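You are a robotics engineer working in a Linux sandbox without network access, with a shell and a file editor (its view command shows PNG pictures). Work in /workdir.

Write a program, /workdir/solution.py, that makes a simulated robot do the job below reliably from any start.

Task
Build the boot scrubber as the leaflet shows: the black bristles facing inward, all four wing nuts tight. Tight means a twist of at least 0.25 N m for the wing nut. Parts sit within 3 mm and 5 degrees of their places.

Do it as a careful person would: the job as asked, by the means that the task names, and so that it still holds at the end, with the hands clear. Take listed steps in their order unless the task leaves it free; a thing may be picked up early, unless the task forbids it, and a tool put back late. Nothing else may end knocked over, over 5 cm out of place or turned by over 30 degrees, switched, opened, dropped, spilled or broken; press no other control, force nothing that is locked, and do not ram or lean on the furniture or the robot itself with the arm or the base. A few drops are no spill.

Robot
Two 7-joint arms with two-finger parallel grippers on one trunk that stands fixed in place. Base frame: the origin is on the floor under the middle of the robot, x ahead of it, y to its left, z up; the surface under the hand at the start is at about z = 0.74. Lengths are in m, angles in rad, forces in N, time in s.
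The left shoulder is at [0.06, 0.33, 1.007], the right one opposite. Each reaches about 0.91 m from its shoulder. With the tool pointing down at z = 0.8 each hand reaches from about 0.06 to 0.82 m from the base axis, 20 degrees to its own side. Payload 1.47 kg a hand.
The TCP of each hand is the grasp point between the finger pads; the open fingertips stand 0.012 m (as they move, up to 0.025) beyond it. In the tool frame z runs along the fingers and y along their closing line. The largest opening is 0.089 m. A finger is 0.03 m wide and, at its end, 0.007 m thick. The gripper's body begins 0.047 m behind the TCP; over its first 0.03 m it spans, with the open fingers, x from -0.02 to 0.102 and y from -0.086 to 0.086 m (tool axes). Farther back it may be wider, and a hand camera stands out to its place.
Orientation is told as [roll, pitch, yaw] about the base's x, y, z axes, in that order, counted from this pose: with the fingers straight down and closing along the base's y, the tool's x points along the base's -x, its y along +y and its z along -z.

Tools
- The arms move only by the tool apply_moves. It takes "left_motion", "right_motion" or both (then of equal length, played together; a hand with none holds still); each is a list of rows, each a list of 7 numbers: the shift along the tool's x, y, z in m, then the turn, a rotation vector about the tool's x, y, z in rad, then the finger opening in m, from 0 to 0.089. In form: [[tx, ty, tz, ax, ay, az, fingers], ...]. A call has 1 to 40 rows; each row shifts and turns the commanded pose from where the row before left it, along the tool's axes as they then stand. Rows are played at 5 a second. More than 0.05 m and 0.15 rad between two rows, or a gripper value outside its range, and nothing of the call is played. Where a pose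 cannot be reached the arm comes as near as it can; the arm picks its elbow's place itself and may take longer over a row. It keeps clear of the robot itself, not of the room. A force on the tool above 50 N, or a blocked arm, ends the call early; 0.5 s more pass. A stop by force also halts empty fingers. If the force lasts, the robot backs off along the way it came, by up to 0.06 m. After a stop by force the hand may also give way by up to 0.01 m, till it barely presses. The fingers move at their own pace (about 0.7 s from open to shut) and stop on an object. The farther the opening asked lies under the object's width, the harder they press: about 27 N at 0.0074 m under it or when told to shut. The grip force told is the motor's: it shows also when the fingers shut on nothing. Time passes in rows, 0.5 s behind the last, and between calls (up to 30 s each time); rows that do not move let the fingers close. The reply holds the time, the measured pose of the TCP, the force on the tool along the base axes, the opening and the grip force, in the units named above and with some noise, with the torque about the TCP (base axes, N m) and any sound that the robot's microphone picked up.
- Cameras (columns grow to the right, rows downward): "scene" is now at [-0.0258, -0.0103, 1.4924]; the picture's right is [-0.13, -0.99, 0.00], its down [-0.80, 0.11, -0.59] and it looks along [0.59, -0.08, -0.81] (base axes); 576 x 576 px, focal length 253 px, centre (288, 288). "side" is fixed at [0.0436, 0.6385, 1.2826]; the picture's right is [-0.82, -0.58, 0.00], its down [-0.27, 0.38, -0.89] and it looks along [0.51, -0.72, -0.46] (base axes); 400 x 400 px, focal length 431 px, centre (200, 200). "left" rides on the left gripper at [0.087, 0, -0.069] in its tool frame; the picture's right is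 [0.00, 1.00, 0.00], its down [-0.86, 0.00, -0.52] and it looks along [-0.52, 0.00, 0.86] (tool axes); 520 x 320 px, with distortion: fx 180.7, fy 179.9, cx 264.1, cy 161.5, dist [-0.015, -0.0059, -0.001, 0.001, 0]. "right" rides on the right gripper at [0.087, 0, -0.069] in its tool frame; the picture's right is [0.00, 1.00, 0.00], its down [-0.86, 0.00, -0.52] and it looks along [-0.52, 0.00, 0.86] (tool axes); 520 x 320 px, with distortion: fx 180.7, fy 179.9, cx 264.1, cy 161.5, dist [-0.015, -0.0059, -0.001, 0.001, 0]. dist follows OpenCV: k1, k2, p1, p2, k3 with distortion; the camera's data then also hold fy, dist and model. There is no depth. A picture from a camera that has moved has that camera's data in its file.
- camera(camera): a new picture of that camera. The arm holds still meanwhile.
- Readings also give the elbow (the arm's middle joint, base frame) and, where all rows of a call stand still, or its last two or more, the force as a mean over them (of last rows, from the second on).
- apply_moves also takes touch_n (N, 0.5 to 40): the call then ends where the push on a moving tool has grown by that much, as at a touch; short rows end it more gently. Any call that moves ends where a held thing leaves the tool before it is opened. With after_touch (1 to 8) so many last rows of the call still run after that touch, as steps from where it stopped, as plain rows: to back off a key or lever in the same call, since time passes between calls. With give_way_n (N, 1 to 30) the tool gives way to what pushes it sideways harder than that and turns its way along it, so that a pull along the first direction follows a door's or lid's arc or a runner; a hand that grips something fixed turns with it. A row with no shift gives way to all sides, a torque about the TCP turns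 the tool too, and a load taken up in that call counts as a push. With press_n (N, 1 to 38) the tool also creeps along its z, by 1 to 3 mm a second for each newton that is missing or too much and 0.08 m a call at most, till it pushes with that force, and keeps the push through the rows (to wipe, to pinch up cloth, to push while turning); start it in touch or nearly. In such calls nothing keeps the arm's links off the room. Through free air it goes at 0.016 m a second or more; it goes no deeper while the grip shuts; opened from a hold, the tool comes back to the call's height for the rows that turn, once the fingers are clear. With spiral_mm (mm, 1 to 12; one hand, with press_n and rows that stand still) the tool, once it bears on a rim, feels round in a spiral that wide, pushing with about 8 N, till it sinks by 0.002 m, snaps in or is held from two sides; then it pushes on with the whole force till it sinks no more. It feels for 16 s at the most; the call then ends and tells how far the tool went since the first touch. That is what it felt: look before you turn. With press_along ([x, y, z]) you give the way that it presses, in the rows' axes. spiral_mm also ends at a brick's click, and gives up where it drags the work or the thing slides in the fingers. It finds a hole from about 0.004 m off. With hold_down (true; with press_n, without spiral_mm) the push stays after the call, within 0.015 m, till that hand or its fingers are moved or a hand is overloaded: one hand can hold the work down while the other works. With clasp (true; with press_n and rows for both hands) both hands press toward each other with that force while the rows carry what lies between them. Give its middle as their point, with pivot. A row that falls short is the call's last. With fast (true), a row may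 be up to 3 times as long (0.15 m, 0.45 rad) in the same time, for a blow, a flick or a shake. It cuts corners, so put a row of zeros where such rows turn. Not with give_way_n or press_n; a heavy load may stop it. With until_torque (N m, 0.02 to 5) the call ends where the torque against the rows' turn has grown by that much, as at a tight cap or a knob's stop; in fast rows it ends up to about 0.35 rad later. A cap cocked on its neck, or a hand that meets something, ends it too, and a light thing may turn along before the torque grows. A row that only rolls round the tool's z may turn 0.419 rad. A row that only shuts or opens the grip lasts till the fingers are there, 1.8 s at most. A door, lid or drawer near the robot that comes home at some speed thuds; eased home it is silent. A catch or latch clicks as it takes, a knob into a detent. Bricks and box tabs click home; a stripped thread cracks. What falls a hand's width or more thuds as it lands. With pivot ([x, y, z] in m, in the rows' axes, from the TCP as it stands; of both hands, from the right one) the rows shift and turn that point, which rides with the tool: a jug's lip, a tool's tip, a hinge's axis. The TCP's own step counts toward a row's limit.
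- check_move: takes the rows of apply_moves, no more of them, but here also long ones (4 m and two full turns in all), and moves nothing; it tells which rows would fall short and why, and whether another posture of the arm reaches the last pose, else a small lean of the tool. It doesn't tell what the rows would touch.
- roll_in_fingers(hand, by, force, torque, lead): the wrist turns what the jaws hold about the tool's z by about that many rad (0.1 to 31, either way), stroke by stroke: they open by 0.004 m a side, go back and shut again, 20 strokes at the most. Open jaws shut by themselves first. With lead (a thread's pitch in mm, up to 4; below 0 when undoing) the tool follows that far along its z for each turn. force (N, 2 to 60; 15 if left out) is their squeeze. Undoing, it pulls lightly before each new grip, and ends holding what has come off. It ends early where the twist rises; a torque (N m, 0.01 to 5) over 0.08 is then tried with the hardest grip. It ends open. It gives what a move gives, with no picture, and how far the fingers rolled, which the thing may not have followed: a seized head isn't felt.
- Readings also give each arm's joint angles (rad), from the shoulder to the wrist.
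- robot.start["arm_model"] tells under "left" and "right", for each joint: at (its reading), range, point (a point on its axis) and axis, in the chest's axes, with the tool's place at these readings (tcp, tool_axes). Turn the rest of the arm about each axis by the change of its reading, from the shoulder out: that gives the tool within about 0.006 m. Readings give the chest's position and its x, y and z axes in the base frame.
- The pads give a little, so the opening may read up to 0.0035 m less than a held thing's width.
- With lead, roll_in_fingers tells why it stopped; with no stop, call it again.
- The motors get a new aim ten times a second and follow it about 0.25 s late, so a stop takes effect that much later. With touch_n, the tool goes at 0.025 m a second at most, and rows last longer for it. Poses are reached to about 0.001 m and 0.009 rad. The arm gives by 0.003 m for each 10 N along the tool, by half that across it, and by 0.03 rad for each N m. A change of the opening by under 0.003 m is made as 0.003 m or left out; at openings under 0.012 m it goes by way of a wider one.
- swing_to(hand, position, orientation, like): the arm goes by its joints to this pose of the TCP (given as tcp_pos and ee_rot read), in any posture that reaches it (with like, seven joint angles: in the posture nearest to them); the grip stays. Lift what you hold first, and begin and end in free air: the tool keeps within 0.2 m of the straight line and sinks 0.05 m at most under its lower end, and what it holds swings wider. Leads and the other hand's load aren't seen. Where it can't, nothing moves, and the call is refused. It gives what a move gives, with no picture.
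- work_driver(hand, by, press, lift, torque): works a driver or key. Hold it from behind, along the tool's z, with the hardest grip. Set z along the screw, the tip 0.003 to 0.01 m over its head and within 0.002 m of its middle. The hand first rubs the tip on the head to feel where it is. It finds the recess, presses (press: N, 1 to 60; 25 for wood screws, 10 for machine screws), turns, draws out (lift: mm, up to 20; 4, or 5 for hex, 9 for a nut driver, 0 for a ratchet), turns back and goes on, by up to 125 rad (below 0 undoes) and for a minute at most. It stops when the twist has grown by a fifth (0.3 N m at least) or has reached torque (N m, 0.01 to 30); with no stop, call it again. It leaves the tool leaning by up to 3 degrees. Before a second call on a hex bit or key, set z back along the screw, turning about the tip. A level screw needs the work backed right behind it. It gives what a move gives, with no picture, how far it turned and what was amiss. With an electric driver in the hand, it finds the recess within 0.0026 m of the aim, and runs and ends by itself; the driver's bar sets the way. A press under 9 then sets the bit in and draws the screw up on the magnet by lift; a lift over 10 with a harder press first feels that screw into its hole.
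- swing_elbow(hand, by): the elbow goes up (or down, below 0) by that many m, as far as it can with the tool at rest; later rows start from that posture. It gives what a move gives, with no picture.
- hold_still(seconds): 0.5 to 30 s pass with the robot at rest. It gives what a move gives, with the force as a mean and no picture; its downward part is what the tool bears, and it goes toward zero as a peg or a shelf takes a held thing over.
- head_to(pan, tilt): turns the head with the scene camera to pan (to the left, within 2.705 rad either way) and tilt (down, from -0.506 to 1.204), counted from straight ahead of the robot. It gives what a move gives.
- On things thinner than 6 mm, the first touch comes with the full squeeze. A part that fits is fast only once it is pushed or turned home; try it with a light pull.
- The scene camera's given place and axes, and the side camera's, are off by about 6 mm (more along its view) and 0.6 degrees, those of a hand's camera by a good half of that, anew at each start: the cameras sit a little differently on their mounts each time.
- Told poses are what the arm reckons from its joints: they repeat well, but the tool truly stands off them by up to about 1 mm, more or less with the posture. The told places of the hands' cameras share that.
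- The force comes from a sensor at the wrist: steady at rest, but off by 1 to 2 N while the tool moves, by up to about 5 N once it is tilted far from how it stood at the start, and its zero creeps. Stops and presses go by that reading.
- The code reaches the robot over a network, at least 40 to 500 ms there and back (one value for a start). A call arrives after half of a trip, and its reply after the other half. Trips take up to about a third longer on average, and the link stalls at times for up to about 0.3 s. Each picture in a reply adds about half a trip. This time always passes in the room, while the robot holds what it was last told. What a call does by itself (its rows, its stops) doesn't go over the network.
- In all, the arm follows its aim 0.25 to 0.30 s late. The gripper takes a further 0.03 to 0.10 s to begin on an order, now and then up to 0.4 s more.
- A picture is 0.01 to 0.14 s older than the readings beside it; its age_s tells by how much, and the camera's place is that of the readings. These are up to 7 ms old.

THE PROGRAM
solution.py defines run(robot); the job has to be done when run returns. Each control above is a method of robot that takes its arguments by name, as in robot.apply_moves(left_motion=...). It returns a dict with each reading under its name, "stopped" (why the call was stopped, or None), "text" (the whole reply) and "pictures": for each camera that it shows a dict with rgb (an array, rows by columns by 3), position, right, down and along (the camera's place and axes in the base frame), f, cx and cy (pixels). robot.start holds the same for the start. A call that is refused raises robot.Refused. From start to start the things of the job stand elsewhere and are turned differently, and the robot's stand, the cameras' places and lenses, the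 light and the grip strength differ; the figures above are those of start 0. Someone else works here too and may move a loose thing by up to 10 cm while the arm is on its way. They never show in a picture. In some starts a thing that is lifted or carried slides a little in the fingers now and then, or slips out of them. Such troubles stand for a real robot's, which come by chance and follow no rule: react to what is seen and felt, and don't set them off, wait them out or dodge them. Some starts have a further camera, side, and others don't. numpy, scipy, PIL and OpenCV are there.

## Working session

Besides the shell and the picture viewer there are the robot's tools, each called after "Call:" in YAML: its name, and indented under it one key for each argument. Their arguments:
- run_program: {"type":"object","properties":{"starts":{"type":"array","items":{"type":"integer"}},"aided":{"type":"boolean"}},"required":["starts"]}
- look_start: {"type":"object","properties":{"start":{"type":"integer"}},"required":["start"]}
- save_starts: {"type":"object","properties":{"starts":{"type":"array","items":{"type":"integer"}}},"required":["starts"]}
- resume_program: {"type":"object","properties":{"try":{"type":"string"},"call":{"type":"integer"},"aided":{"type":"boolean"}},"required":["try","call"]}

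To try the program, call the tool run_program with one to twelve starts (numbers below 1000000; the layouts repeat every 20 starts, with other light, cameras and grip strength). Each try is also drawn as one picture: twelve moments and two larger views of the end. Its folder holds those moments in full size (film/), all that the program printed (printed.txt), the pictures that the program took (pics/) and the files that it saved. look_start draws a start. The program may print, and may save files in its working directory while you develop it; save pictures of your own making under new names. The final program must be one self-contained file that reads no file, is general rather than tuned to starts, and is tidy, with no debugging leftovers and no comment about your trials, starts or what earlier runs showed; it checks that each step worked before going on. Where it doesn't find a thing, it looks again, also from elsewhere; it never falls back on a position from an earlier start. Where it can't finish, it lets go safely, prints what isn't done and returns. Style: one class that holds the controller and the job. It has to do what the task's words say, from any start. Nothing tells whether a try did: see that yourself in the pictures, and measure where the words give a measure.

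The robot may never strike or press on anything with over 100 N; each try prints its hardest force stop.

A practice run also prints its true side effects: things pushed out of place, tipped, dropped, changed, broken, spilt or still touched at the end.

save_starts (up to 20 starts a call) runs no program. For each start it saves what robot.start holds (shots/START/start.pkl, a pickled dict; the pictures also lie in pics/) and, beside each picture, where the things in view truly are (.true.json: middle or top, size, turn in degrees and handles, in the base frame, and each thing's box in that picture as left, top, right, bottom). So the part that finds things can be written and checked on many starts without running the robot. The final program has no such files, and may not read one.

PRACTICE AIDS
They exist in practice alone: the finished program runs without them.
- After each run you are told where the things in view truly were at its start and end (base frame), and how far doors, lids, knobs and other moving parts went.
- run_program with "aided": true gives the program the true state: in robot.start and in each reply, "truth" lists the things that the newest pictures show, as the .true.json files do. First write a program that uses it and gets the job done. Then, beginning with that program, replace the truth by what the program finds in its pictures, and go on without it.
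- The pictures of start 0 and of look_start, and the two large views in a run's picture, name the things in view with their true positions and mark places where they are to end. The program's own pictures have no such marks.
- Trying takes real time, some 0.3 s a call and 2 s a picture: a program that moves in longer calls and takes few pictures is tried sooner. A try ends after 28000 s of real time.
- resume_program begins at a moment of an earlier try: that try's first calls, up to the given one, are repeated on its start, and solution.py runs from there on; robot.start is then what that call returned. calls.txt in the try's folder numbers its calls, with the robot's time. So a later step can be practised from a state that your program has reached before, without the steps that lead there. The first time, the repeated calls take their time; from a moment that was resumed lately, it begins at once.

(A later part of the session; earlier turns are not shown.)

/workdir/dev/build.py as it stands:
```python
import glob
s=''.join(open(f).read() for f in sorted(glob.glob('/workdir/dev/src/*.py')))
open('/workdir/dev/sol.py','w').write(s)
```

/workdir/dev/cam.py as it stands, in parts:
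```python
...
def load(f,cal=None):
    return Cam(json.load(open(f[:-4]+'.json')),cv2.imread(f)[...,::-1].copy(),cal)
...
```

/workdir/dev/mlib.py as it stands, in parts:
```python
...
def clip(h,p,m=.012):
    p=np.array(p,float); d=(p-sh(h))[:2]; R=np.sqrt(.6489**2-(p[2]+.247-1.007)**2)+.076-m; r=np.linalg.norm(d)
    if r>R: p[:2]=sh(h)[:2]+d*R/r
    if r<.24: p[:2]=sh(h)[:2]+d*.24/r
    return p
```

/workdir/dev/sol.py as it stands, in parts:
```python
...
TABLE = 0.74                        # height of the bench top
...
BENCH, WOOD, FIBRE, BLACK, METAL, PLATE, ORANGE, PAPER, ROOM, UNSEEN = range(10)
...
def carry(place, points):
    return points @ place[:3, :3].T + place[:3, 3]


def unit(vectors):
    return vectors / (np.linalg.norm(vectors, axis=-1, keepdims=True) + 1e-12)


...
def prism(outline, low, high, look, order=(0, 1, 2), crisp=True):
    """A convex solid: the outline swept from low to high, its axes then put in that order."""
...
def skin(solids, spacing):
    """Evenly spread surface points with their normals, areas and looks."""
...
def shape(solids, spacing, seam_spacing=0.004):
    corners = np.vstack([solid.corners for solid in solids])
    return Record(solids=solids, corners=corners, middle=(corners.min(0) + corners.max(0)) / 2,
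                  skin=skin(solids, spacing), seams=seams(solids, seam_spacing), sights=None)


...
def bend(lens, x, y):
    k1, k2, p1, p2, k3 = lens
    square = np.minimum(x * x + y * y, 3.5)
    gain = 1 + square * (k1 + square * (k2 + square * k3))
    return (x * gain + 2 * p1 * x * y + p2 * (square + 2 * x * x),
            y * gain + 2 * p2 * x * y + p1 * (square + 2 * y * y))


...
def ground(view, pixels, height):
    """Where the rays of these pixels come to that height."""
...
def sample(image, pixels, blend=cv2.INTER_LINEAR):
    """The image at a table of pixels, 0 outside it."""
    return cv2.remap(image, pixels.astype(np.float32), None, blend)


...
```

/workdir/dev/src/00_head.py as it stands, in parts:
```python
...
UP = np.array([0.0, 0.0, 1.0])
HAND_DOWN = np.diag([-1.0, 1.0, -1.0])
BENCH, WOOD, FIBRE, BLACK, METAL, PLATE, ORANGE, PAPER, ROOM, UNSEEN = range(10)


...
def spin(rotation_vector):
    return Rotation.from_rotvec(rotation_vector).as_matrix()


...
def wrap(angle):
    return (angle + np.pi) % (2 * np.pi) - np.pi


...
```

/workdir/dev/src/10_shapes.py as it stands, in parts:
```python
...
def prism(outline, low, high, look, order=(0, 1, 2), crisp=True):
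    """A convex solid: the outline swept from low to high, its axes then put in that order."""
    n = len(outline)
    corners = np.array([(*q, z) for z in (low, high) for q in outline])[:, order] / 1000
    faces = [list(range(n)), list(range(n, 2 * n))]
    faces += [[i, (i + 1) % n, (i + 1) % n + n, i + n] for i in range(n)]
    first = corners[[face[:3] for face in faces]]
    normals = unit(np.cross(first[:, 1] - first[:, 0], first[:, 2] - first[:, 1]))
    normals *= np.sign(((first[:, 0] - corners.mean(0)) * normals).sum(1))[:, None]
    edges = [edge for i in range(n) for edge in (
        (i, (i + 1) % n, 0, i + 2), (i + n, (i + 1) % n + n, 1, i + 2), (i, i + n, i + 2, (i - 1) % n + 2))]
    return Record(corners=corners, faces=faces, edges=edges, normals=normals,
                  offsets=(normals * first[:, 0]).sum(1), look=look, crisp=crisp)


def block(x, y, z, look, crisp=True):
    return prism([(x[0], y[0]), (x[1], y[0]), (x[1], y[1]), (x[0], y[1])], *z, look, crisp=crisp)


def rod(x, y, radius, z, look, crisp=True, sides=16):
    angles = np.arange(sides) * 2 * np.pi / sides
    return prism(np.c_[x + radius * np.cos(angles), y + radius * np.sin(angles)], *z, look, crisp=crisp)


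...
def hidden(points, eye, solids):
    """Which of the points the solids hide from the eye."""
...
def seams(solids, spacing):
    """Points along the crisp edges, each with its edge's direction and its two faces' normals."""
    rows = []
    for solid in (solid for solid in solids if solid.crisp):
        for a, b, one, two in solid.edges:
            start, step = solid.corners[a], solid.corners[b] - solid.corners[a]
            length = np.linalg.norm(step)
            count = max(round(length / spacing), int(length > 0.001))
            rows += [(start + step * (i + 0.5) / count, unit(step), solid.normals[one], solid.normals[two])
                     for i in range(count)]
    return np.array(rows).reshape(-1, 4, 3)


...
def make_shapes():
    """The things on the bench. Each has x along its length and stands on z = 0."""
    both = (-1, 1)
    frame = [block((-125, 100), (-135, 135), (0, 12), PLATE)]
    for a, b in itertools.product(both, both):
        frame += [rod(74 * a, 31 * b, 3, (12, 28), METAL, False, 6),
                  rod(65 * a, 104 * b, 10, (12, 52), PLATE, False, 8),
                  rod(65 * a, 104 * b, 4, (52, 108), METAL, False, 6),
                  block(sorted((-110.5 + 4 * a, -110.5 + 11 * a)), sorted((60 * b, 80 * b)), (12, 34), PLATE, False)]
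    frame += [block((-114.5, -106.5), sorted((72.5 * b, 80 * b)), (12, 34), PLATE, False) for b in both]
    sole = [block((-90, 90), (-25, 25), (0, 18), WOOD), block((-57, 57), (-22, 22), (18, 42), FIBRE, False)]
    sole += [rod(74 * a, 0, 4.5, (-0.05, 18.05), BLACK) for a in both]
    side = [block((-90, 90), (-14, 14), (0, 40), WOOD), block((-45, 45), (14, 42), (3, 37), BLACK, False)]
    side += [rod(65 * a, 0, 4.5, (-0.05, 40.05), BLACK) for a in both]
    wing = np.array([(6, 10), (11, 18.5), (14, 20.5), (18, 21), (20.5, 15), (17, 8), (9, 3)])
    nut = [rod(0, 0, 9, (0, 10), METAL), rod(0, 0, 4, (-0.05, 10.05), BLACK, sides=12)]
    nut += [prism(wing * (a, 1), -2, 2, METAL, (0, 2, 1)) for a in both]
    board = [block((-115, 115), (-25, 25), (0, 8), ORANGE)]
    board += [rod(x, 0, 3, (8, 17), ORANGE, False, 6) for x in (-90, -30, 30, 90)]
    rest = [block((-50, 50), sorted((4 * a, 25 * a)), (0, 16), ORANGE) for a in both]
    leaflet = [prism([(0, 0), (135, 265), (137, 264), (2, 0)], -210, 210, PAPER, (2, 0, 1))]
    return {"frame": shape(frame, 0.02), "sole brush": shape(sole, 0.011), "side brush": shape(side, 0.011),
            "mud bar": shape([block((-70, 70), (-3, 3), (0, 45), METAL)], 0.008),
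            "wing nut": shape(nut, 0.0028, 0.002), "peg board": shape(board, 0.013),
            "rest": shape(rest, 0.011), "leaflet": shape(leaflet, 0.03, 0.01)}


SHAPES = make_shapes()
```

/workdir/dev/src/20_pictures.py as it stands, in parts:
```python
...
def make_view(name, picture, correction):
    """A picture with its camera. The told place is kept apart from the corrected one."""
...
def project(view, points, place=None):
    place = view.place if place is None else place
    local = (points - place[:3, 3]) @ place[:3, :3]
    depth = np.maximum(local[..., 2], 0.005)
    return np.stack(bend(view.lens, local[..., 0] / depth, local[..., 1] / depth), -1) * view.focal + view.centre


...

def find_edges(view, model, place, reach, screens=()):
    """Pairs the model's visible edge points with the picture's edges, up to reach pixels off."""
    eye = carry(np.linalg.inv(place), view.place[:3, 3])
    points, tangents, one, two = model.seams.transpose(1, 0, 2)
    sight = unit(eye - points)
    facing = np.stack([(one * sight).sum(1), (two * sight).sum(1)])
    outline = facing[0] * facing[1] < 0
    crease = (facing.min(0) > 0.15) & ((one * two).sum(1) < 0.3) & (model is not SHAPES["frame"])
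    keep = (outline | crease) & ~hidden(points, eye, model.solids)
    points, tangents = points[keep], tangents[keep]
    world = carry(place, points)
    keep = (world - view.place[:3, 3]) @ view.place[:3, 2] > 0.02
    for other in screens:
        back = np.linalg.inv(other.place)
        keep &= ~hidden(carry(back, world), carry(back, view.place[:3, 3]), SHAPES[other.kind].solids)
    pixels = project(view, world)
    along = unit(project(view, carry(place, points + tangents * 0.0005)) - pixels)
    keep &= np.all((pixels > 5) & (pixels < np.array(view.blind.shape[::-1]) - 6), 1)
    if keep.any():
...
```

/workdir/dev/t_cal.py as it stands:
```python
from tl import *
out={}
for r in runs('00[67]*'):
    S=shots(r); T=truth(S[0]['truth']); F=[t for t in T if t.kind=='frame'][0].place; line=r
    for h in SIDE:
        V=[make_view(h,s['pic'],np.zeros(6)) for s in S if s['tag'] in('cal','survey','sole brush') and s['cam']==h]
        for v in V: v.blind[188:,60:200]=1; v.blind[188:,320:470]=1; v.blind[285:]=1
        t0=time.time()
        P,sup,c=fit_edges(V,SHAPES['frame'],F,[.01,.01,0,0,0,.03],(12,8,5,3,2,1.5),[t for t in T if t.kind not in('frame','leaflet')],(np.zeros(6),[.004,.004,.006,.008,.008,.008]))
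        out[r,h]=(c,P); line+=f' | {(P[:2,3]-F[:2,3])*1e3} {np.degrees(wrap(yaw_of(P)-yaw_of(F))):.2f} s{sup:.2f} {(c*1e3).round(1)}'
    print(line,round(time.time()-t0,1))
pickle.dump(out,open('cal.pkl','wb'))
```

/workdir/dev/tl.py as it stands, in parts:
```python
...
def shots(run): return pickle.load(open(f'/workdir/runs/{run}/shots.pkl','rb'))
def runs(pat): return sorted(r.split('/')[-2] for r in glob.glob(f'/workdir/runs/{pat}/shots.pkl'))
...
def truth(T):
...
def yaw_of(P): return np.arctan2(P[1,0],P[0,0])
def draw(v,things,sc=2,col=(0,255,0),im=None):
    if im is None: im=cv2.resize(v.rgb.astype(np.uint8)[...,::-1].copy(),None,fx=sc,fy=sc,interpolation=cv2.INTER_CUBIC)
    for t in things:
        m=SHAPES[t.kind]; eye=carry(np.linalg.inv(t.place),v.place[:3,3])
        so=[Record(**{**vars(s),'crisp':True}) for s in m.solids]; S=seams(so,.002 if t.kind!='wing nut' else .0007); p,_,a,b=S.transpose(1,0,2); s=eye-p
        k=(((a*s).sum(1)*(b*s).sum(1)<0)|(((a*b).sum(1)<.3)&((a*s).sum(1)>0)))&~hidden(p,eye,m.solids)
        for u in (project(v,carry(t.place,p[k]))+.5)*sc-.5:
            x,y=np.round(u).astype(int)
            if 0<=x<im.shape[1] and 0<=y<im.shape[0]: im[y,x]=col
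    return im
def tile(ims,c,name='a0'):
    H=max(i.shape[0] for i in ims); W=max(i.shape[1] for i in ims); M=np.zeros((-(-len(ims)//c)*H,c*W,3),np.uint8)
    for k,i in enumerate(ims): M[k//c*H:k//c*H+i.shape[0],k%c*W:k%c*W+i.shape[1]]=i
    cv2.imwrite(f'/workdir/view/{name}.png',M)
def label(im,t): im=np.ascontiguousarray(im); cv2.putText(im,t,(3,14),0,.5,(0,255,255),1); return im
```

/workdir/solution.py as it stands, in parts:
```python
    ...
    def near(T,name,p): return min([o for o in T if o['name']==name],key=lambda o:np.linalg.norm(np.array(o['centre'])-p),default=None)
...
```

```bash
cd /workdir/dev; python - <<'E'
s=open('src/10_shapes.py').read()
a=s.index('    frame = [block'); b=s.index('    sole = [')
s=s[:a]+'''    frame = [block((-124.8, 99.6), (-134.5, 134.5), (3, 11.3), PLATE)]
    for a, b in itertools.product(both, both):
        frame += [rod(74 * a, 31 * b, 3, (11, 32), METAL, sides=8),
                  rod(65 * a, 105 * b, 9.7, (11, 51), PLATE, sides=12),
                  rod(65 * a, 105 * b, 3.5, (51, 108), METAL, sides=8),
                  block(sorted((-110 + 4 * a, -110 + 11 * a)), sorted((59 * b, 79 * b)), (11, 39), PLATE)]
    frame += [block((-114, -106), sorted((72 * b, 79 * b)), (11, 39), PLATE, False) for b in both]
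'''+s[b:]
s=s.replace('''    return Record(corners=corners, faces=faces, edges=edges, normals=normals,
''','''    wire = np.vstack([np.linspace(corners[a], corners[b], 2 + int(np.linalg.norm(corners[a] - corners[b]) / 0.02))
                      for a, b, _, _ in edges])
    return Record(corners=corners, faces=faces, edges=edges, wire=np.unique(wire, axis=0), normals=normals,
''')
s=s.replace('''    """Points along the crisp edges, each with its edge's direction and its two faces' normals."""
    rows = []''','''    """Points along the crisp edges, with the edges' directions and their two faces' normals."""
    rows, creased = [], []''')
s=s.replace('''    return np.array(rows).reshape(-1, 4, 3)
''','''            creased += [solid.look != PLATE and solid.normals[one] @ solid.normals[two] < 0.3] * count
    points, tangents, one, two = np.array(rows).reshape(-1, 4, 3).transpose(1, 0, 2)
    return Record(points=points, tangents=tangents, faces=np.array([one, two]), creased=np.array(creased))
''')
s=s.replace("rod(74 * a, 0, 4.5,","rod(74 * a, 0, 4.35,").replace("rod(65 * a, 0, 4.5,","rod(65 * a, 0, 4.35,")
open('src/10_shapes.py','w').write(s)
s=open('src/20_pictures.py').read()
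a=s.index('    points, tangents, one, two = model'); b=s.index('    world = carry(place, points)')
s=s[:a]+'''    facing = (model.seams.faces * unit(eye - model.seams.points)).sum(2)
    keep = (facing[0] * facing[1] < 0) | ((facing.min(0) > 0.15) & model.seams.creased)
    keep[keep] = ~hidden(model.seams.points[keep], eye, model.solids)
    points, tangents = model.seams.points[keep], model.seams.tangents[keep]
'''+s[b:]
s=s.replace('''def find_edges(''','''def paint(image, view, solid, place, value):
    """Fills the solid's outline in the image."""
    points = carry(place, solid.wire)
    points = points[(points - view.place[:3, 3]) @ view.place[:3, 2] > 0.01]
    if len(points) > 2:
        pixels = np.round(project(view, points).clip(-3000, 3000) * 4).astype(np.int32)
        cv2.fillConvexPoly(image, cv2.convexHull(pixels), int(value), shift=2)


def expected_looks(view, bench, things):
    """What each pixel should show if the things are where they are believed to be."""
    looks = np.full(view.blind.shape, ROOM, np.uint8)
    paint(looks, view, bench, np.eye(4), BENCH)
    layers = []
    for thing in things:
        for solid in SHAPES[thing.kind].solids:
            corners = carry(thing.place, solid.corners)
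            distance = np.linalg.norm(corners.mean(0) - view.place[:3, 3])
            layers.append((corners[:, 2].max() > TABLE + 0.013, -distance, solid, thing.place))
    for *_, solid, place in sorted(layers, key=lambda layer: layer[:2]):
        paint(looks, view, solid, place, solid.look)
    looks[view.blind > 0] = UNSEEN
    return looks


def find_edges(''')
open('src/20_pictures.py','w').write(s)
s=open('tl.py').read()
s=s.replace("p,_,a,b=S.transpose(1,0,2)","p=S.points; a,b=S.faces")
s+='''
def blind(v):
    if v.name!='scene': v.blind[188:,60:200]=1; v.blind[188:,320:470]=1; v.blind[285:]=1
    return v
'''
open('tl.py','w').write(s)
E
python t_cal.py | cut -c1-170 | head -9
cat > t_col.py <<'E'
from tl import *
C=pickle.load(open('cal.pkl','rb')); D={k:[] for k in range(8)}; rng=np.random.default_rng(0)
for r in runs('00[67]*'):
    S=shots(r); F=truth(S[0]['truth'])[0].place[:3,3]
    bench=block((F[0]*1e3-130,F[0]*1e3+130),(F[1]*1e3-450,F[1]*1e3+450),(739,740),BENCH)
    for s in S[1:]:
        h=s['cam']; v=blind(make_view(h,s['pic'],C[r,h][0])); T=[t for t in truth(s['truth']) if t.tilt<3 or t.kind=='leaflet']
        lk=expected_looks(v,bench,T); a=np.log(cv2.GaussianBlur(v.rgb,(0,0),.8)+6)
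        f=np.dstack([a.mean(2),a[...,0]-a[...,2],a[...,1]-a[...,2]])
        if (lk==BENCH).sum()<3000: continue
        f0=np.median(f[lk==BENCH],0); g=f-f0
        for k in D:
            m=cv2.erode((lk==k).astype(np.uint8),np.ones((3,3) if k==METAL else (5,5),np.uint8))>0; x=g[m]
            if len(x): D[k].append(np.c_[x[rng.integers(len(x),size=60)],np.tile(f0,(60,1))])
D={k:np.vstack(v) for k,v in D.items()}; pickle.dump(D,open('col.pkl','wb'))
print(np.percentile(D[0][:,3:],[1,25,50,75,99],axis=0))
ims=[]
def hist(x,y,rx,ry,t):
    H=np.histogram2d(y,x,(110,125),(ry,rx))[0][::-1]; H=np.log1p(H); im=cv2.resize(cv2.applyColorMap((H/H.max()*255).astype(np.uint8),cv2.COLORMAP_INFERNO),None,fx=2,fy=2,interpolation=0)
    for a in np.arange(-3,3,.5): cv2.line(im,(int((a-rx[0])/(rx[1]-rx[0])*250),0),(int((a-rx[0])/(rx[1]-rx[0])*250),220),(90,90,0) if a else (200,200,0))
    st=.5 if ry[1]>.6 else .1
    for a in np.arange(-6,6)*st: yy=int(220-(a-ry[0])/(ry[1]-ry[0])*220); cv2.line(im,(0,yy),(250,yy),(90,90,0) if a else (200,200,0))
    return label(im,t)
N='BENCH WOOD FIBRE BLACK METAL PLATE ORANGE PAPER'.split()
ims+=[hist(D[k][:,0],D[k][:,1],(-3,1.5),(-1.2,1.5),N[k]+' L/red') for k in D]
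ims+=[hist(D[k][:,0],D[k][:,2]-.6*D[k][:,1],(-3,1.5),(-.25,.35),N[k]+' L/yel') for k in D]
ims+=[hist(D[k][:,1],D[k][:,2]-.6*D[k][:,1],(-1.2,1.5),(-.25,.35),N[k]+' red/yel') for k in D]
ims+=[hist(D[k][:,0]+D[k][:,3]-4.5,D[k][:,1]+D[k][:,4],(-3,1.5),(-.7,2),N[k]+' abs L/red') for k in D]
tile(ims,8)
E
python t_col.py
```

```text
006_start10 | [0.19 0.38] -0.50 s0.90 [-1.7 -5.8  3.6 -0.8  5.1 -3.3] | [0.39 0.5 ] -0.46 s0.86 [-5.   0.1  2.9 -5.2 -7.5  2. ] 0.5
006_start11 | [ 0.09 -0.04] -0.10 s0.88 [-2.3  0.9  2.5 -1.1 -6.6  4.4] | [0.19 0.03] -0.04 s0.87 [-0.6  4.1  0.1  1.  -0.3  2.5] 0.5
006_start15 | [1.27 0.04] -0.29 s0.90 [0.3 4.4 3.4 0.8 9.5 1. ] | [ 0.39 -0.84] -0.26 s0.89 [-0.2  2.   0.3 -1.1  4.5  6.4] 0.5
006_start4 | [-0.51  0.3 ] -0.09 s0.82 [-2.5  0.6  5.1 -3.  -1.1  4.4] | [-0.72  0.86] -0.12 s0.84 [ 1.   3.6  7.1 -0.1 -6.4  3.4] 0.5
006_start6 | [0.6  0.49] -0.01 s0.88 [ 0.2  1.5  2.8 -3.4 -3.4  8.4] | [ 1.83 -0.06] 0.07 s0.89 [-4.2  0.1  7.5  0.4 -0.3  0.1] 0.5
006_start9 | [-0.95 -0.28] 0.01 s0.88 [-1.4  0.9  3.8  0.4 -3.   4.7] | [-0.77 -0.14] 0.07 s0.86 [-1.3  1.5  8.   0.3  1.3  3.8] 0.5
007_start20 | [ 0.07 -0.31] -0.15 s0.91 [-3.2 -0.5  1.4 -1.5  2.6  3.3] | [ 0.34 -0.95] -0.29 s0.87 [ 0.2 -0.8  0.1 -1.3  3.   2.4] 0.4
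007_start21 | [-0.95 -0.1 ] 0.31 s0.91 [ 2.3  0.4  3.2 -0.3 -3.2  1.6] | [-0.65 -0.11] 0.32 s0.83 [ 0.8  0.1  8.7 -2.5  2.9 -0.6] 0.4
007_start22 | [-0.56 -0.63] -0.37 s0.90 [ 1.  -1.6 -1.2 -4.8 -0.5 -2.1] | [-0.06 -0.67] -0.41 s0.90 [-1.3  3.7  1.1 -5.5 -4.8  0.3] 0.5
[[4.13 0.4  0.25]
 [4.54 0.52 0.31]
 [4.64 0.56 0.33]
 [4.74 0.61 0.35]
 [4.93 0.71 0.42]]
```

View /workdir/view/a0.png

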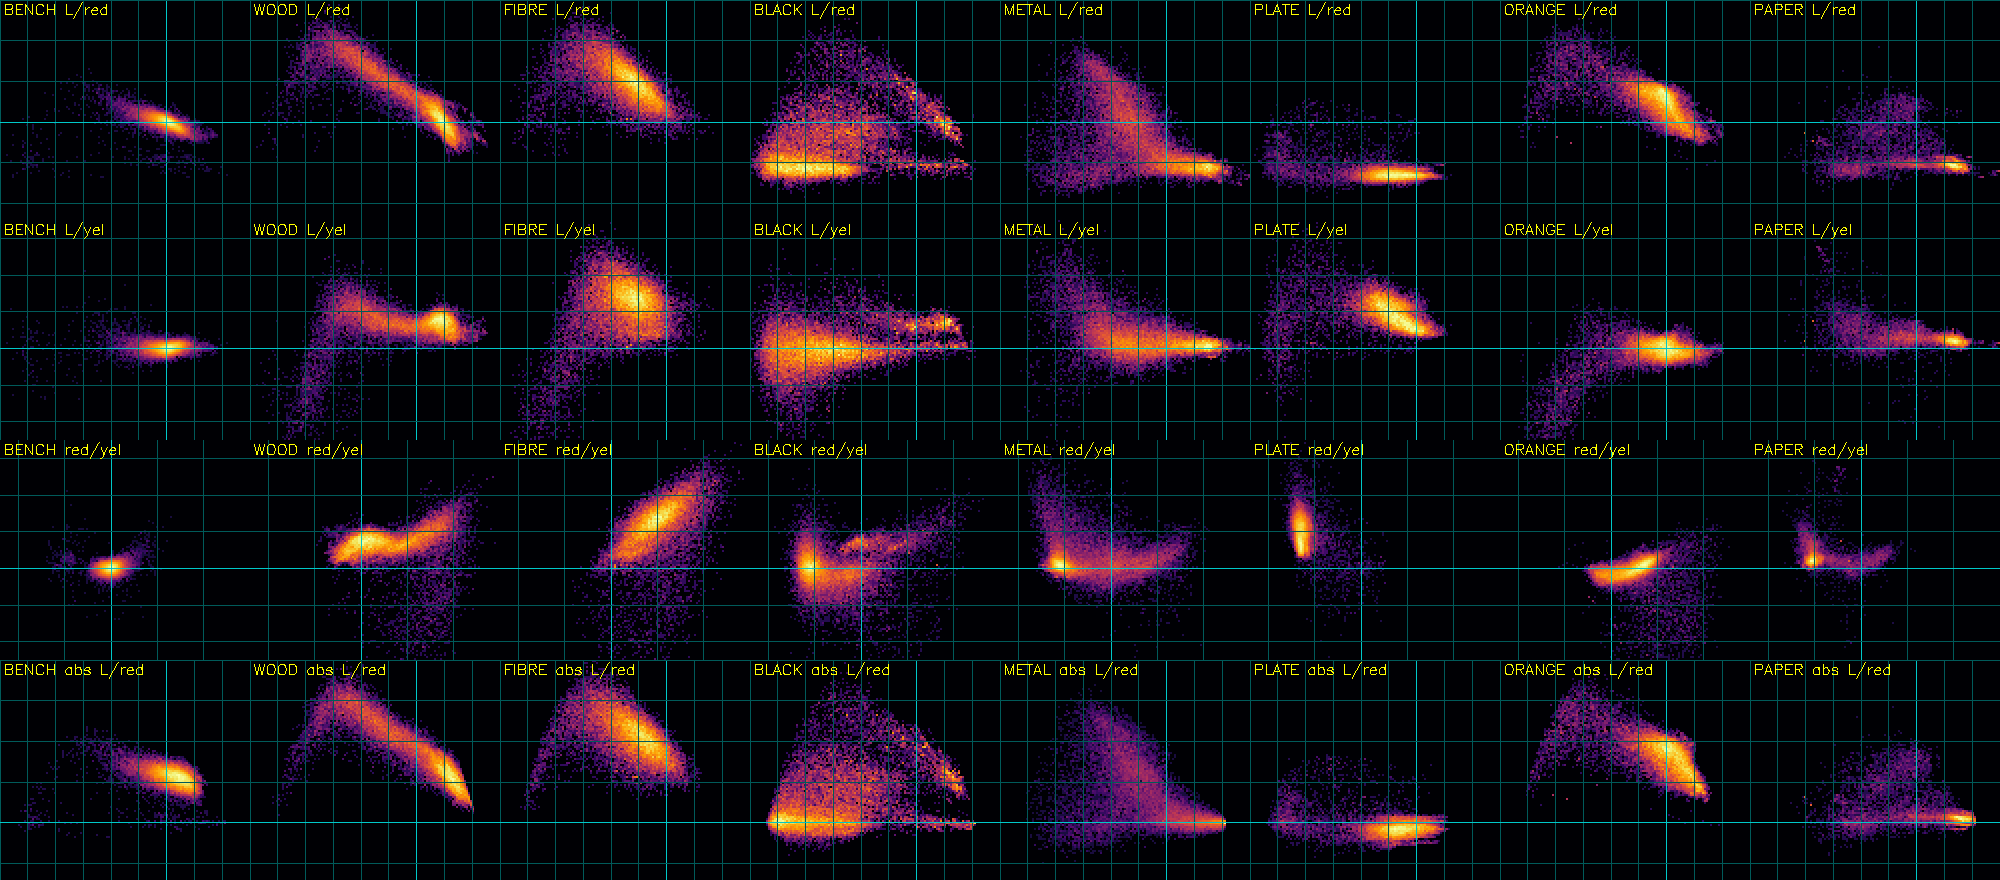

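```bash
cd /workdir/dev; cat > t_em.py <<'E'
from tl import *
D=pickle.load(open('col.pkl','rb')); N='BENCH WOOD FIBRE BLACK METAL PLATE ORANGE PAPER'.split()
def F(d): return np.c_[d[:,0],(d[:,1]+d[:,4])/d[:,4],d[:,2]-.6*d[:,1]]
init={0:[(0,1,0),(-.7,1.4,0)],1:[(.5,1.1,.07),(-.4,1.9,.07),(-1.4,2.6,.1)],2:[(-.6,1.9,.15)],3:[(-2.2,0,0),(-1.6,.8,0)],4:[(.4,0,0),(-.7,0,.05),(-1,1.6,0)],5:[(-.4,-.1,.1),(-2,0,.1)],6:[(0,1.4,0),(-1.5,2.3,-.05)],7:[(.6,0,.02),(-1,.5,.05)]}
def dens(x,c):
    b,sb,r,k,sr,y,sy=c; q=((x[:,0]-b)/sb)**2+((x[:,1]-r-k*(x[:,0]-b))/sr)**2+((x[:,2]-y)/sy)**2; return (1+q/5)**-4/(sb*sr*sy),q
for k,ini in init.items():
    x=F(D[k]); cs=[[b,.4,r,0,.3,y,.05] for b,r,y in ini]; pi=np.ones(len(cs))/len(cs)
    for it in range(12):
        pq=[dens(x,c) for c in cs]; p=np.array([a*w for (a,_),w in zip(pq,pi)]); g=p/(p.sum(0)+.01); pi=g.sum(1)/g.sum()
        for i in range(len(cs)):
            w=g[i]*8/(5+pq[i][1]); m=w@x/w.sum(); d=x-m; kk=(w*d[:,0])@d[:,1]/((w*d[:,0])@d[:,0]); d[:,1]-=kk*d[:,0]; s=np.sqrt(w@d**2/g[i].sum()); cs[i]=[m[0],s[0],m[1],kk,s[1],m[2],s[2]]
    for c,w in zip(cs,pi): print(f'    ({N[k]}, {w:.2f}, {c[0]:.2f}, {c[1]:.2f}, {c[2]:.2f}, {c[3]:.2f}, {c[4]:.2f}, {c[5]:.3f}, {c[6]:.3f}),')
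E
python t_em.py
```

```text
    (BENCH, 0.89, 0.03, 0.16, 0.99, -0.48, 0.07, 0.001, 0.009),
    (BENCH, 0.11, -0.39, 0.26, 1.07, -0.53, 0.13, -0.002, 0.015),
    (WOOD, 0.54, 0.44, 0.16, 1.04, -1.13, 0.15, 0.068, 0.018),
    (WOOD, 0.26, -0.38, 0.40, 1.76, -0.64, 0.17, 0.067, 0.018),
    (WOOD, 0.20, -1.17, 0.30, 2.47, -0.57, 0.28, 0.096, 0.051),
    (FIBRE, 1.00, -0.67, 0.37, 1.88, -0.73, 0.26, 0.125, 0.046),
    (BLACK, 0.51, -1.99, 0.44, 0.05, -0.03, 0.17, -0.001, 0.034),
    (BLACK, 0.49, -0.97, 0.84, 0.87, -0.00, 0.53, 0.005, 0.047),
    (METAL, 0.41, 0.53, 0.31, 0.03, -0.10, 0.09, 0.008, 0.012),
    (METAL, 0.12, -1.27, 0.45, 0.17, -0.01, 0.37, 0.105, 0.051),
    (METAL, 0.46, -0.66, 0.39, 1.05, -1.10, 0.40, 0.011, 0.027),
    (PLATE, 0.92, -0.41, 0.29, -0.14, 0.03, 0.12, 0.092, 0.029),
    (PLATE, 0.08, -2.18, 0.36, 0.16, 0.02, 0.35, 0.091, 0.079),
    (ORANGE, 0.93, -0.06, 0.30, 1.40, -0.74, 0.20, -0.002, 0.017),
    (ORANGE, 0.07, -1.81, 0.29, 2.11, 0.11, 0.47, -0.129, 0.073),
    (PAPER, 0.55, 0.65, 0.15, 0.09, -0.10, 0.06, 0.020, 0.007),
    (PAPER, 0.45, -0.59, 0.51, 0.45, 0.18, 0.47, 0.036, 0.028),
```

```bash
cd /workdir/dev; python - <<'E'
s=open('src/00_head.py').read()
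s=s.replace("BENCH, WOOD, FIBRE, BLACK, METAL, PLATE, ORANGE, PAPER, ROOM, UNSEEN = range(10)\n",'''
# How surfaces look. Bare steel is METAL where it mirrors the sky and MIRROR where it mirrors the bench.
BENCH, WOOD, FIBRE, BLACK, METAL, MIRROR, PLATE, ORANGE, PAPER, ROOM, UNSEEN = range(11)
# look, share; then against the bench: log brightness, spread; redness, its slope, spread; yellowness, spread
TINTS = [
    (BENCH, 0.85, 0.0, 0.22, 1.0, -0.5, 0.09, 0.0, 0.012),
    (BENCH, 0.15, -0.7, 0.5, 1.25, -0.4, 0.22, 0.0, 0.025),
    (WOOD, 0.5, 0.44, 0.2, 1.04, -1.1, 0.18, 0.068, 0.02),
    (WOOD, 0.3, -0.4, 0.4, 1.76, -0.65, 0.2, 0.067, 0.02),
    (WOOD, 0.2, -1.2, 0.35, 2.45, -0.55, 0.3, 0.096, 0.05),
    (FIBRE, 1.0, -0.65, 0.4, 1.85, -0.75, 0.28, 0.125, 0.046),
    (BLACK, 0.8, -2.0, 0.45, 0.1, 0.0, 0.22, 0.0, 0.04),
    (BLACK, 0.2, -1.2, 0.5, 0.8, 0.0, 0.5, 0.0, 0.05),
    (METAL, 0.55, 0.5, 0.3, 0.08, -0.1, 0.17, 0.008, 0.015),
    (METAL, 0.45, -0.5, 0.5, 0.15, 0.0, 0.25, 0.04, 0.04),
    (MIRROR, 0.8, -0.65, 0.4, 1.1, -1.0, 0.4, 0.01, 0.027),
    (MIRROR, 0.2, -1.0, 0.5, 0.2, 0.0, 0.35, 0.06, 0.05),
    (PLATE, 0.85, -0.45, 0.35, -0.14, 0.0, 0.14, 0.092, 0.032),
    (PLATE, 0.15, -2.0, 0.5, 0.1, 0.0, 0.35, 0.09, 0.08),
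    (ORANGE, 0.9, -0.05, 0.3, 1.42, -0.75, 0.18, 0.0, 0.018),
    (ORANGE, 0.1, -1.7, 0.35, 2.1, 0.0, 0.5, -0.1, 0.08),
    (PAPER, 0.6, 0.6, 0.25, 0.09, -0.1, 0.1, 0.02, 0.012),
    (PAPER, 0.4, -0.5, 0.6, 0.35, 0.1, 0.4, 0.035, 0.03),
]
''')
open('src/00_head.py','w').write(s)
E
cat > src/30_search.py <<'E'
# ---------------------------------------------------------------- finding things

def colours(view):
    """Log brightness, red over blue and green over blue of every pixel."""
    logs = np.log(cv2.GaussianBlur(view.rgb, (0, 0), 0.7) + 6)
    return logs.mean(2), logs[..., 0] - logs[..., 2], logs[..., 1] - logs[..., 2]


def tint_odds(view, on_bench):
    """The log likelihood of each look at every pixel, with the bench as the colour reference."""
    light, red, green = colours(view)
    warm = (red > 0.25) & (light > 3.5)
    if (warm & on_bench).sum() > 500:
        warm &= on_bench
    light0, red0, green0 = (np.median(c[warm]) for c in (light, red, green)) if warm.any() else (4.6, 0.56, 0.33)
    light, redness, yellow = light - light0, red / red0, green - green0 - 0.6 * (red - red0)
    odds = np.full((UNSEEN + 1, *light.shape), 0.5, np.float32)
    for look, share, light1, spread1, red1, slope, spread2, yellow1, spread3 in TINTS:
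        off = ((light - light1) / spread1) ** 2 + ((redness - red1 - slope * (light - light1)) / spread2) ** 2
        off = 1 / (1 + (off + ((yellow - yellow1) / spread3) ** 2) / 5) ** 2
        odds[look] += share / (spread1 * spread2 * spread3) * off * off
    odds[ROOM] = odds[[BLACK, METAL, PLATE, PAPER]].max(0)
    return np.log(odds)


def evidence(view, model, bench, things):
    """For each look of the model: how much better it explains a pixel than what is known already."""
    expected = expected_looks(view, bench, things)
    if view.tints is None:
        view.tints = tint_odds(view, expected == BENCH)
    known = np.take_along_axis(view.tints, expected[None].astype(int), 0)[0]
    known = np.where(expected == METAL, np.maximum(known, view.tints[MIRROR]), known)
    gains = np.zeros((PAPER + 1, *expected.shape), np.float32)
    for look in {*model.skin.looks, *[MIRROR] * (METAL in model.skin.looks)}:
        gains[look] = np.clip(view.tints[look] - known, -3, 3) * (expected != UNSEEN)
    gains[:, [0, -1]] = gains[:, :, [0, -1]] = 0
    return Record(view=view, gains=gains)


def sights(model, count=150, directions=300):
    """For viewing directions all round: an even choice of the skin points seen, and the area each stands for."""
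    if model.sights is None:
        steps = np.arange(directions)
        height, angle = 1 - (2 * steps + 1) / directions, steps * np.pi * (3 - 5 ** 0.5)
        rays = np.c_[np.sqrt(1 - height ** 2)[:, None] * np.c_[np.cos(angle), np.sin(angle)], height]
        chosen, areas = [], []
        for ray in rays:
            seen = model.skin.areas * np.maximum(model.skin.normals @ ray, 0)
            seen[seen > 0] *= ~hidden(model.skin.points[seen > 0], ray * 10, model.solids)
            total = np.cumsum(seen)
            chosen.append(np.searchsorted(total, (np.arange(count) + 0.5) / count * total[-1]))
            areas.append(total[-1] / count)
        model.sights = Record(rays=rays.astype(np.float32), chosen=np.array(chosen), areas=np.array(areas))
    return model.sights


def match(clues, model, places, distances):
    """How well each pose explains the pictures: the summed gain, and the area it was summed over."""
    table, total, covered = sights(model), 0, 0
    axes, origins = places[:, :3, :3].astype(np.float32), places[:, :3, 3].astype(np.float32)
    for clue, usual in zip(clues, distances):
        camera = clue.view.place.astype(np.float32)
        eye = np.einsum("nij,ni->nj", axes, camera[:3, 3] - origins) - model.middle.astype(np.float32)
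        sight = unit(eye)
        direction = (sight @ table.rays.T).argmax(1)
        chosen = table.chosen[direction]
        points = model.skin.points[chosen] @ (axes.transpose(0, 2, 1) @ camera[:3, :3])
        points += ((origins - camera[:3, 3]) @ camera[:3, :3])[:, None]
        looks = model.skin.looks[chosen]
        if METAL in model.skin.looks:
            rise = (2 * (sight @ model.skin.normals.T) * (axes[:, 2] @ model.skin.normals.T)
                    - (sight * axes[:, 2]).sum(1)[:, None])
            looks = np.where((looks == METAL) & (np.take_along_axis(rise, chosen, 1) < -0.05), MIRROR, looks)
        depth = np.maximum(points[..., 2], 0.005)
        pixel = [(bent * float(f) + float(c) + 0.5).clip(0, size - 1).astype(np.int32) for bent, f, c, size in zip(
            bend(clue.view.lens, points[..., 0] / depth, points[..., 1] / depth),
            clue.view.focal, clue.view.centre, clue.gains.shape[:0:-1])]
        gains = clue.gains[looks, pixel[1], pixel[0]]
        area = table.areas[direction] * (usual / np.linalg.norm(eye, axis=1)) ** 2
        total, covered = total + gains.sum(1) * area, covered + (gains != 0).sum(1) * area
    return total, covered


def guess_places(clues, model, attitudes, floors, near, radius, rng):
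    """Poses in those attitudes, on those floors, each with a point of its skin on a pixel that favours it."""
    count = len(attitudes)
    axes = Rotation.from_rotvec(np.outer(rng.uniform(0, 2 * np.pi, count), UP)).as_matrix() @ attitudes
    heights = floors - (axes[:, 2] @ model.corners.T).min(1)
    spots = []
    for clue in clues:
        best = cv2.blur(clue.gains.max(0), (2, 2))
        pixels = np.argwhere(best > 1.2)[:, ::-1]
        inside = np.linalg.norm(ground(clue.view, pixels, near[2])[:, :2] - near[:2], axis=1) < radius
        spots += [(clue.view, pixels[inside])] * (inside.sum() > 3)
    if not spots:
        return np.zeros((0, 4, 4))
    candidates = rng.integers(len(model.skin.points), size=(count, 4))
    facing = np.einsum("nj,nkj->nk", axes[:, 2], model.skin.normals[candidates]).argmax(1)
    anchors = np.einsum("nij,nj->ni", axes, model.skin.points[candidates[np.arange(count), facing]])
    places = np.tile(np.eye(4), (count, 1, 1))
    places[:, :3, :3] = axes
    for k, (view, pixels) in enumerate(spots):
        part = slice(k, None, len(spots))
        chosen = pixels[rng.integers(len(pixels), size=len(heights[part]))]
        places[part, :3, 3] = ground(view, chosen, heights[part] + anchors[part, 2]) - anchors[part]
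    return places


def climb(clues, model, places, freedom, rng, lines=40):
    """Improves the best of the poses by ever smaller random steps; freedom holds the six step sizes."""
    middle = np.median(places[:, :3, 3], axis=0)
    distances = [np.linalg.norm(clue.view.place[:3, 3] - middle) for clue in clues]
    marks = np.concatenate([match(clues, model, places[k:k + 2000], distances)[0] for k in range(0, len(places), 2000)])
    brood = 8 * np.count_nonzero(freedom)
    for scale in 0.72 ** np.arange(10):
        places = places[np.argsort(-marks)[:max(3, round(lines * scale))]]
        steps = rng.normal(size=(len(places), brood, 6)) * freedom * scale
        steps *= rng.random(steps.shape) < 0.6
        steps[:, 0] = 0
        steps, young = steps.reshape(-1, 6), np.repeat(places, brood, 0)
        centres = young[:, :3, :3] @ model.middle + young[:, :3, 3] + steps[:, :3]
        young[:, :3, :3] = spin(np.outer(steps[:, 5], UP)) @ young[:, :3, :3] @ spin(steps[:, 3:] * (1, 1, 0))
        young[:, :3, 3] = centres - young[:, :3, :3] @ model.middle
        sunk = TABLE - 0.002 - (young[:, 2, :3] @ model.corners.T).min(1) - young[:, 2, 3]
        young[:, 2, 3] += np.maximum(sunk, 0)
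        marks, areas = match(clues, model, young, distances)
        best = marks.reshape(-1, brood).argmax(1) + brood * np.arange(len(places))
        places, marks, areas = young[best], marks[best], areas[best]
    best = marks.argmax()
    return Record(place=places[best], mark=marks[best] / len(clues) * 1e6, quality=marks[best] / (areas[best] + 1e-9))


def find_bench(view):
    """The bench top as a solid: the rectangle round the wood-coloured part of its plane."""
    x, y = np.meshgrid(np.arange(0, 1.4, 0.005), np.arange(-1.2, 1.2, 0.005), indexing="ij")
    light, red, _ = colours(view)
    warm = sample(((red > 0.22) & (light > 3.4)).astype(np.float32), project(view, np.dstack([x, y, x * 0 + TABLE])))
    warm = cv2.morphologyEx((warm > 0.5).astype(np.uint8), cv2.MORPH_CLOSE, np.ones((5, 5), np.uint8))
    groups, count = ndimage.label(cv2.morphologyEx(warm, cv2.MORPH_OPEN, np.ones((21, 21), np.uint8)))
    sizes = np.bincount(groups.ravel(), minlength=2)
    top = np.isin(groups, 1 + np.flatnonzero(sizes[1:] > 0.3 * sizes[1:].max()))
    if not count:
        return None
    outline = cv2.boxPoints(cv2.minAreaRect(np.c_[x[top], y[top]].astype(np.float32) * 1000))
    return prism(outline.astype(float), TABLE * 1000 - 1, TABLE * 1000, BENCH)


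E
cat > t_scene.py <<'E'
from tl import *
rng=np.random.default_rng(0); ims=[]
for r in runs('00[67]*'):
    S=shots(r); v=make_view('scene',S[0]['pic'],np.zeros(6)); T=truth(S[0]['truth']); t0=time.time()
    bench=find_bench(v); known=[]; line=''
    for kind in ['leaflet','frame','sole brush','sole brush','side brush','side brush','peg board','rest','mud bar']+['wing nut']*5:
        m=SHAPES[kind]; cl=[evidence(v,m,bench,known)]; n=3000
        P=guess_places(cl,m,np.tile(np.eye(3),(n,1,1)),np.full(n,TABLE+.004*(kind=='mud bar')),np.array([.55,0,.76]),.9,rng)
        if not len(P): line+=' none'; continue
        sz=np.ptp(m.corners,axis=0).max(); f=climb(cl,m,P,np.array([sz/12,sz/12,0,0,0,.2 if sz>.1 else .5]),rng); known.append(Record(kind=kind,place=f.place))
        c=carry(f.place,m.middle); t=min([t for t in T if t.kind==kind],key=lambda t:np.linalg.norm(t.centre-c),default=None)
        if t: line+=f' {kind[:4]} {np.linalg.norm(t.centre-c)*1e3:.0f}/{np.degrees(wrap(2*(yaw_of(f.place)-yaw_of(t.place))))/2:.0f} {f.mark:.0f} {f.quality:.1f}|'
    print(r[-2:],line,round(time.time()-t0,1))
    im=draw(v,known); cv2.polylines(im,[(project(v,bench.corners[:4])*2).astype(np.int32)],True,(255,0,255)); ims.append(im[280:760,150:1000])
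tile(ims[:8],2)
E
python t_scene.py
```

```text
Traceback (most recent call last):
  File "/workdir/dev/t_scene.py", line 8, in <module>
    P=guess_places(cl,m,np.tile(np.eye(3),(n,1,1)),np.full(n,TABLE+.004*(kind=='mud bar')),np.array([.55,0,.76]),.9,rng)
  File "/workdir/dev/sol.py", line 444, in guess_places
    spots += [(clue.view, pixels[inside])] * (inside.sum() > 3)
             ~~~~~~~~~~~~~~~~~~~~~~~~~~~~~~^~~~~~~~~~~~~~~~~~~~
TypeError: can't multiply sequence by non-int of type 'numpy.bool'
```

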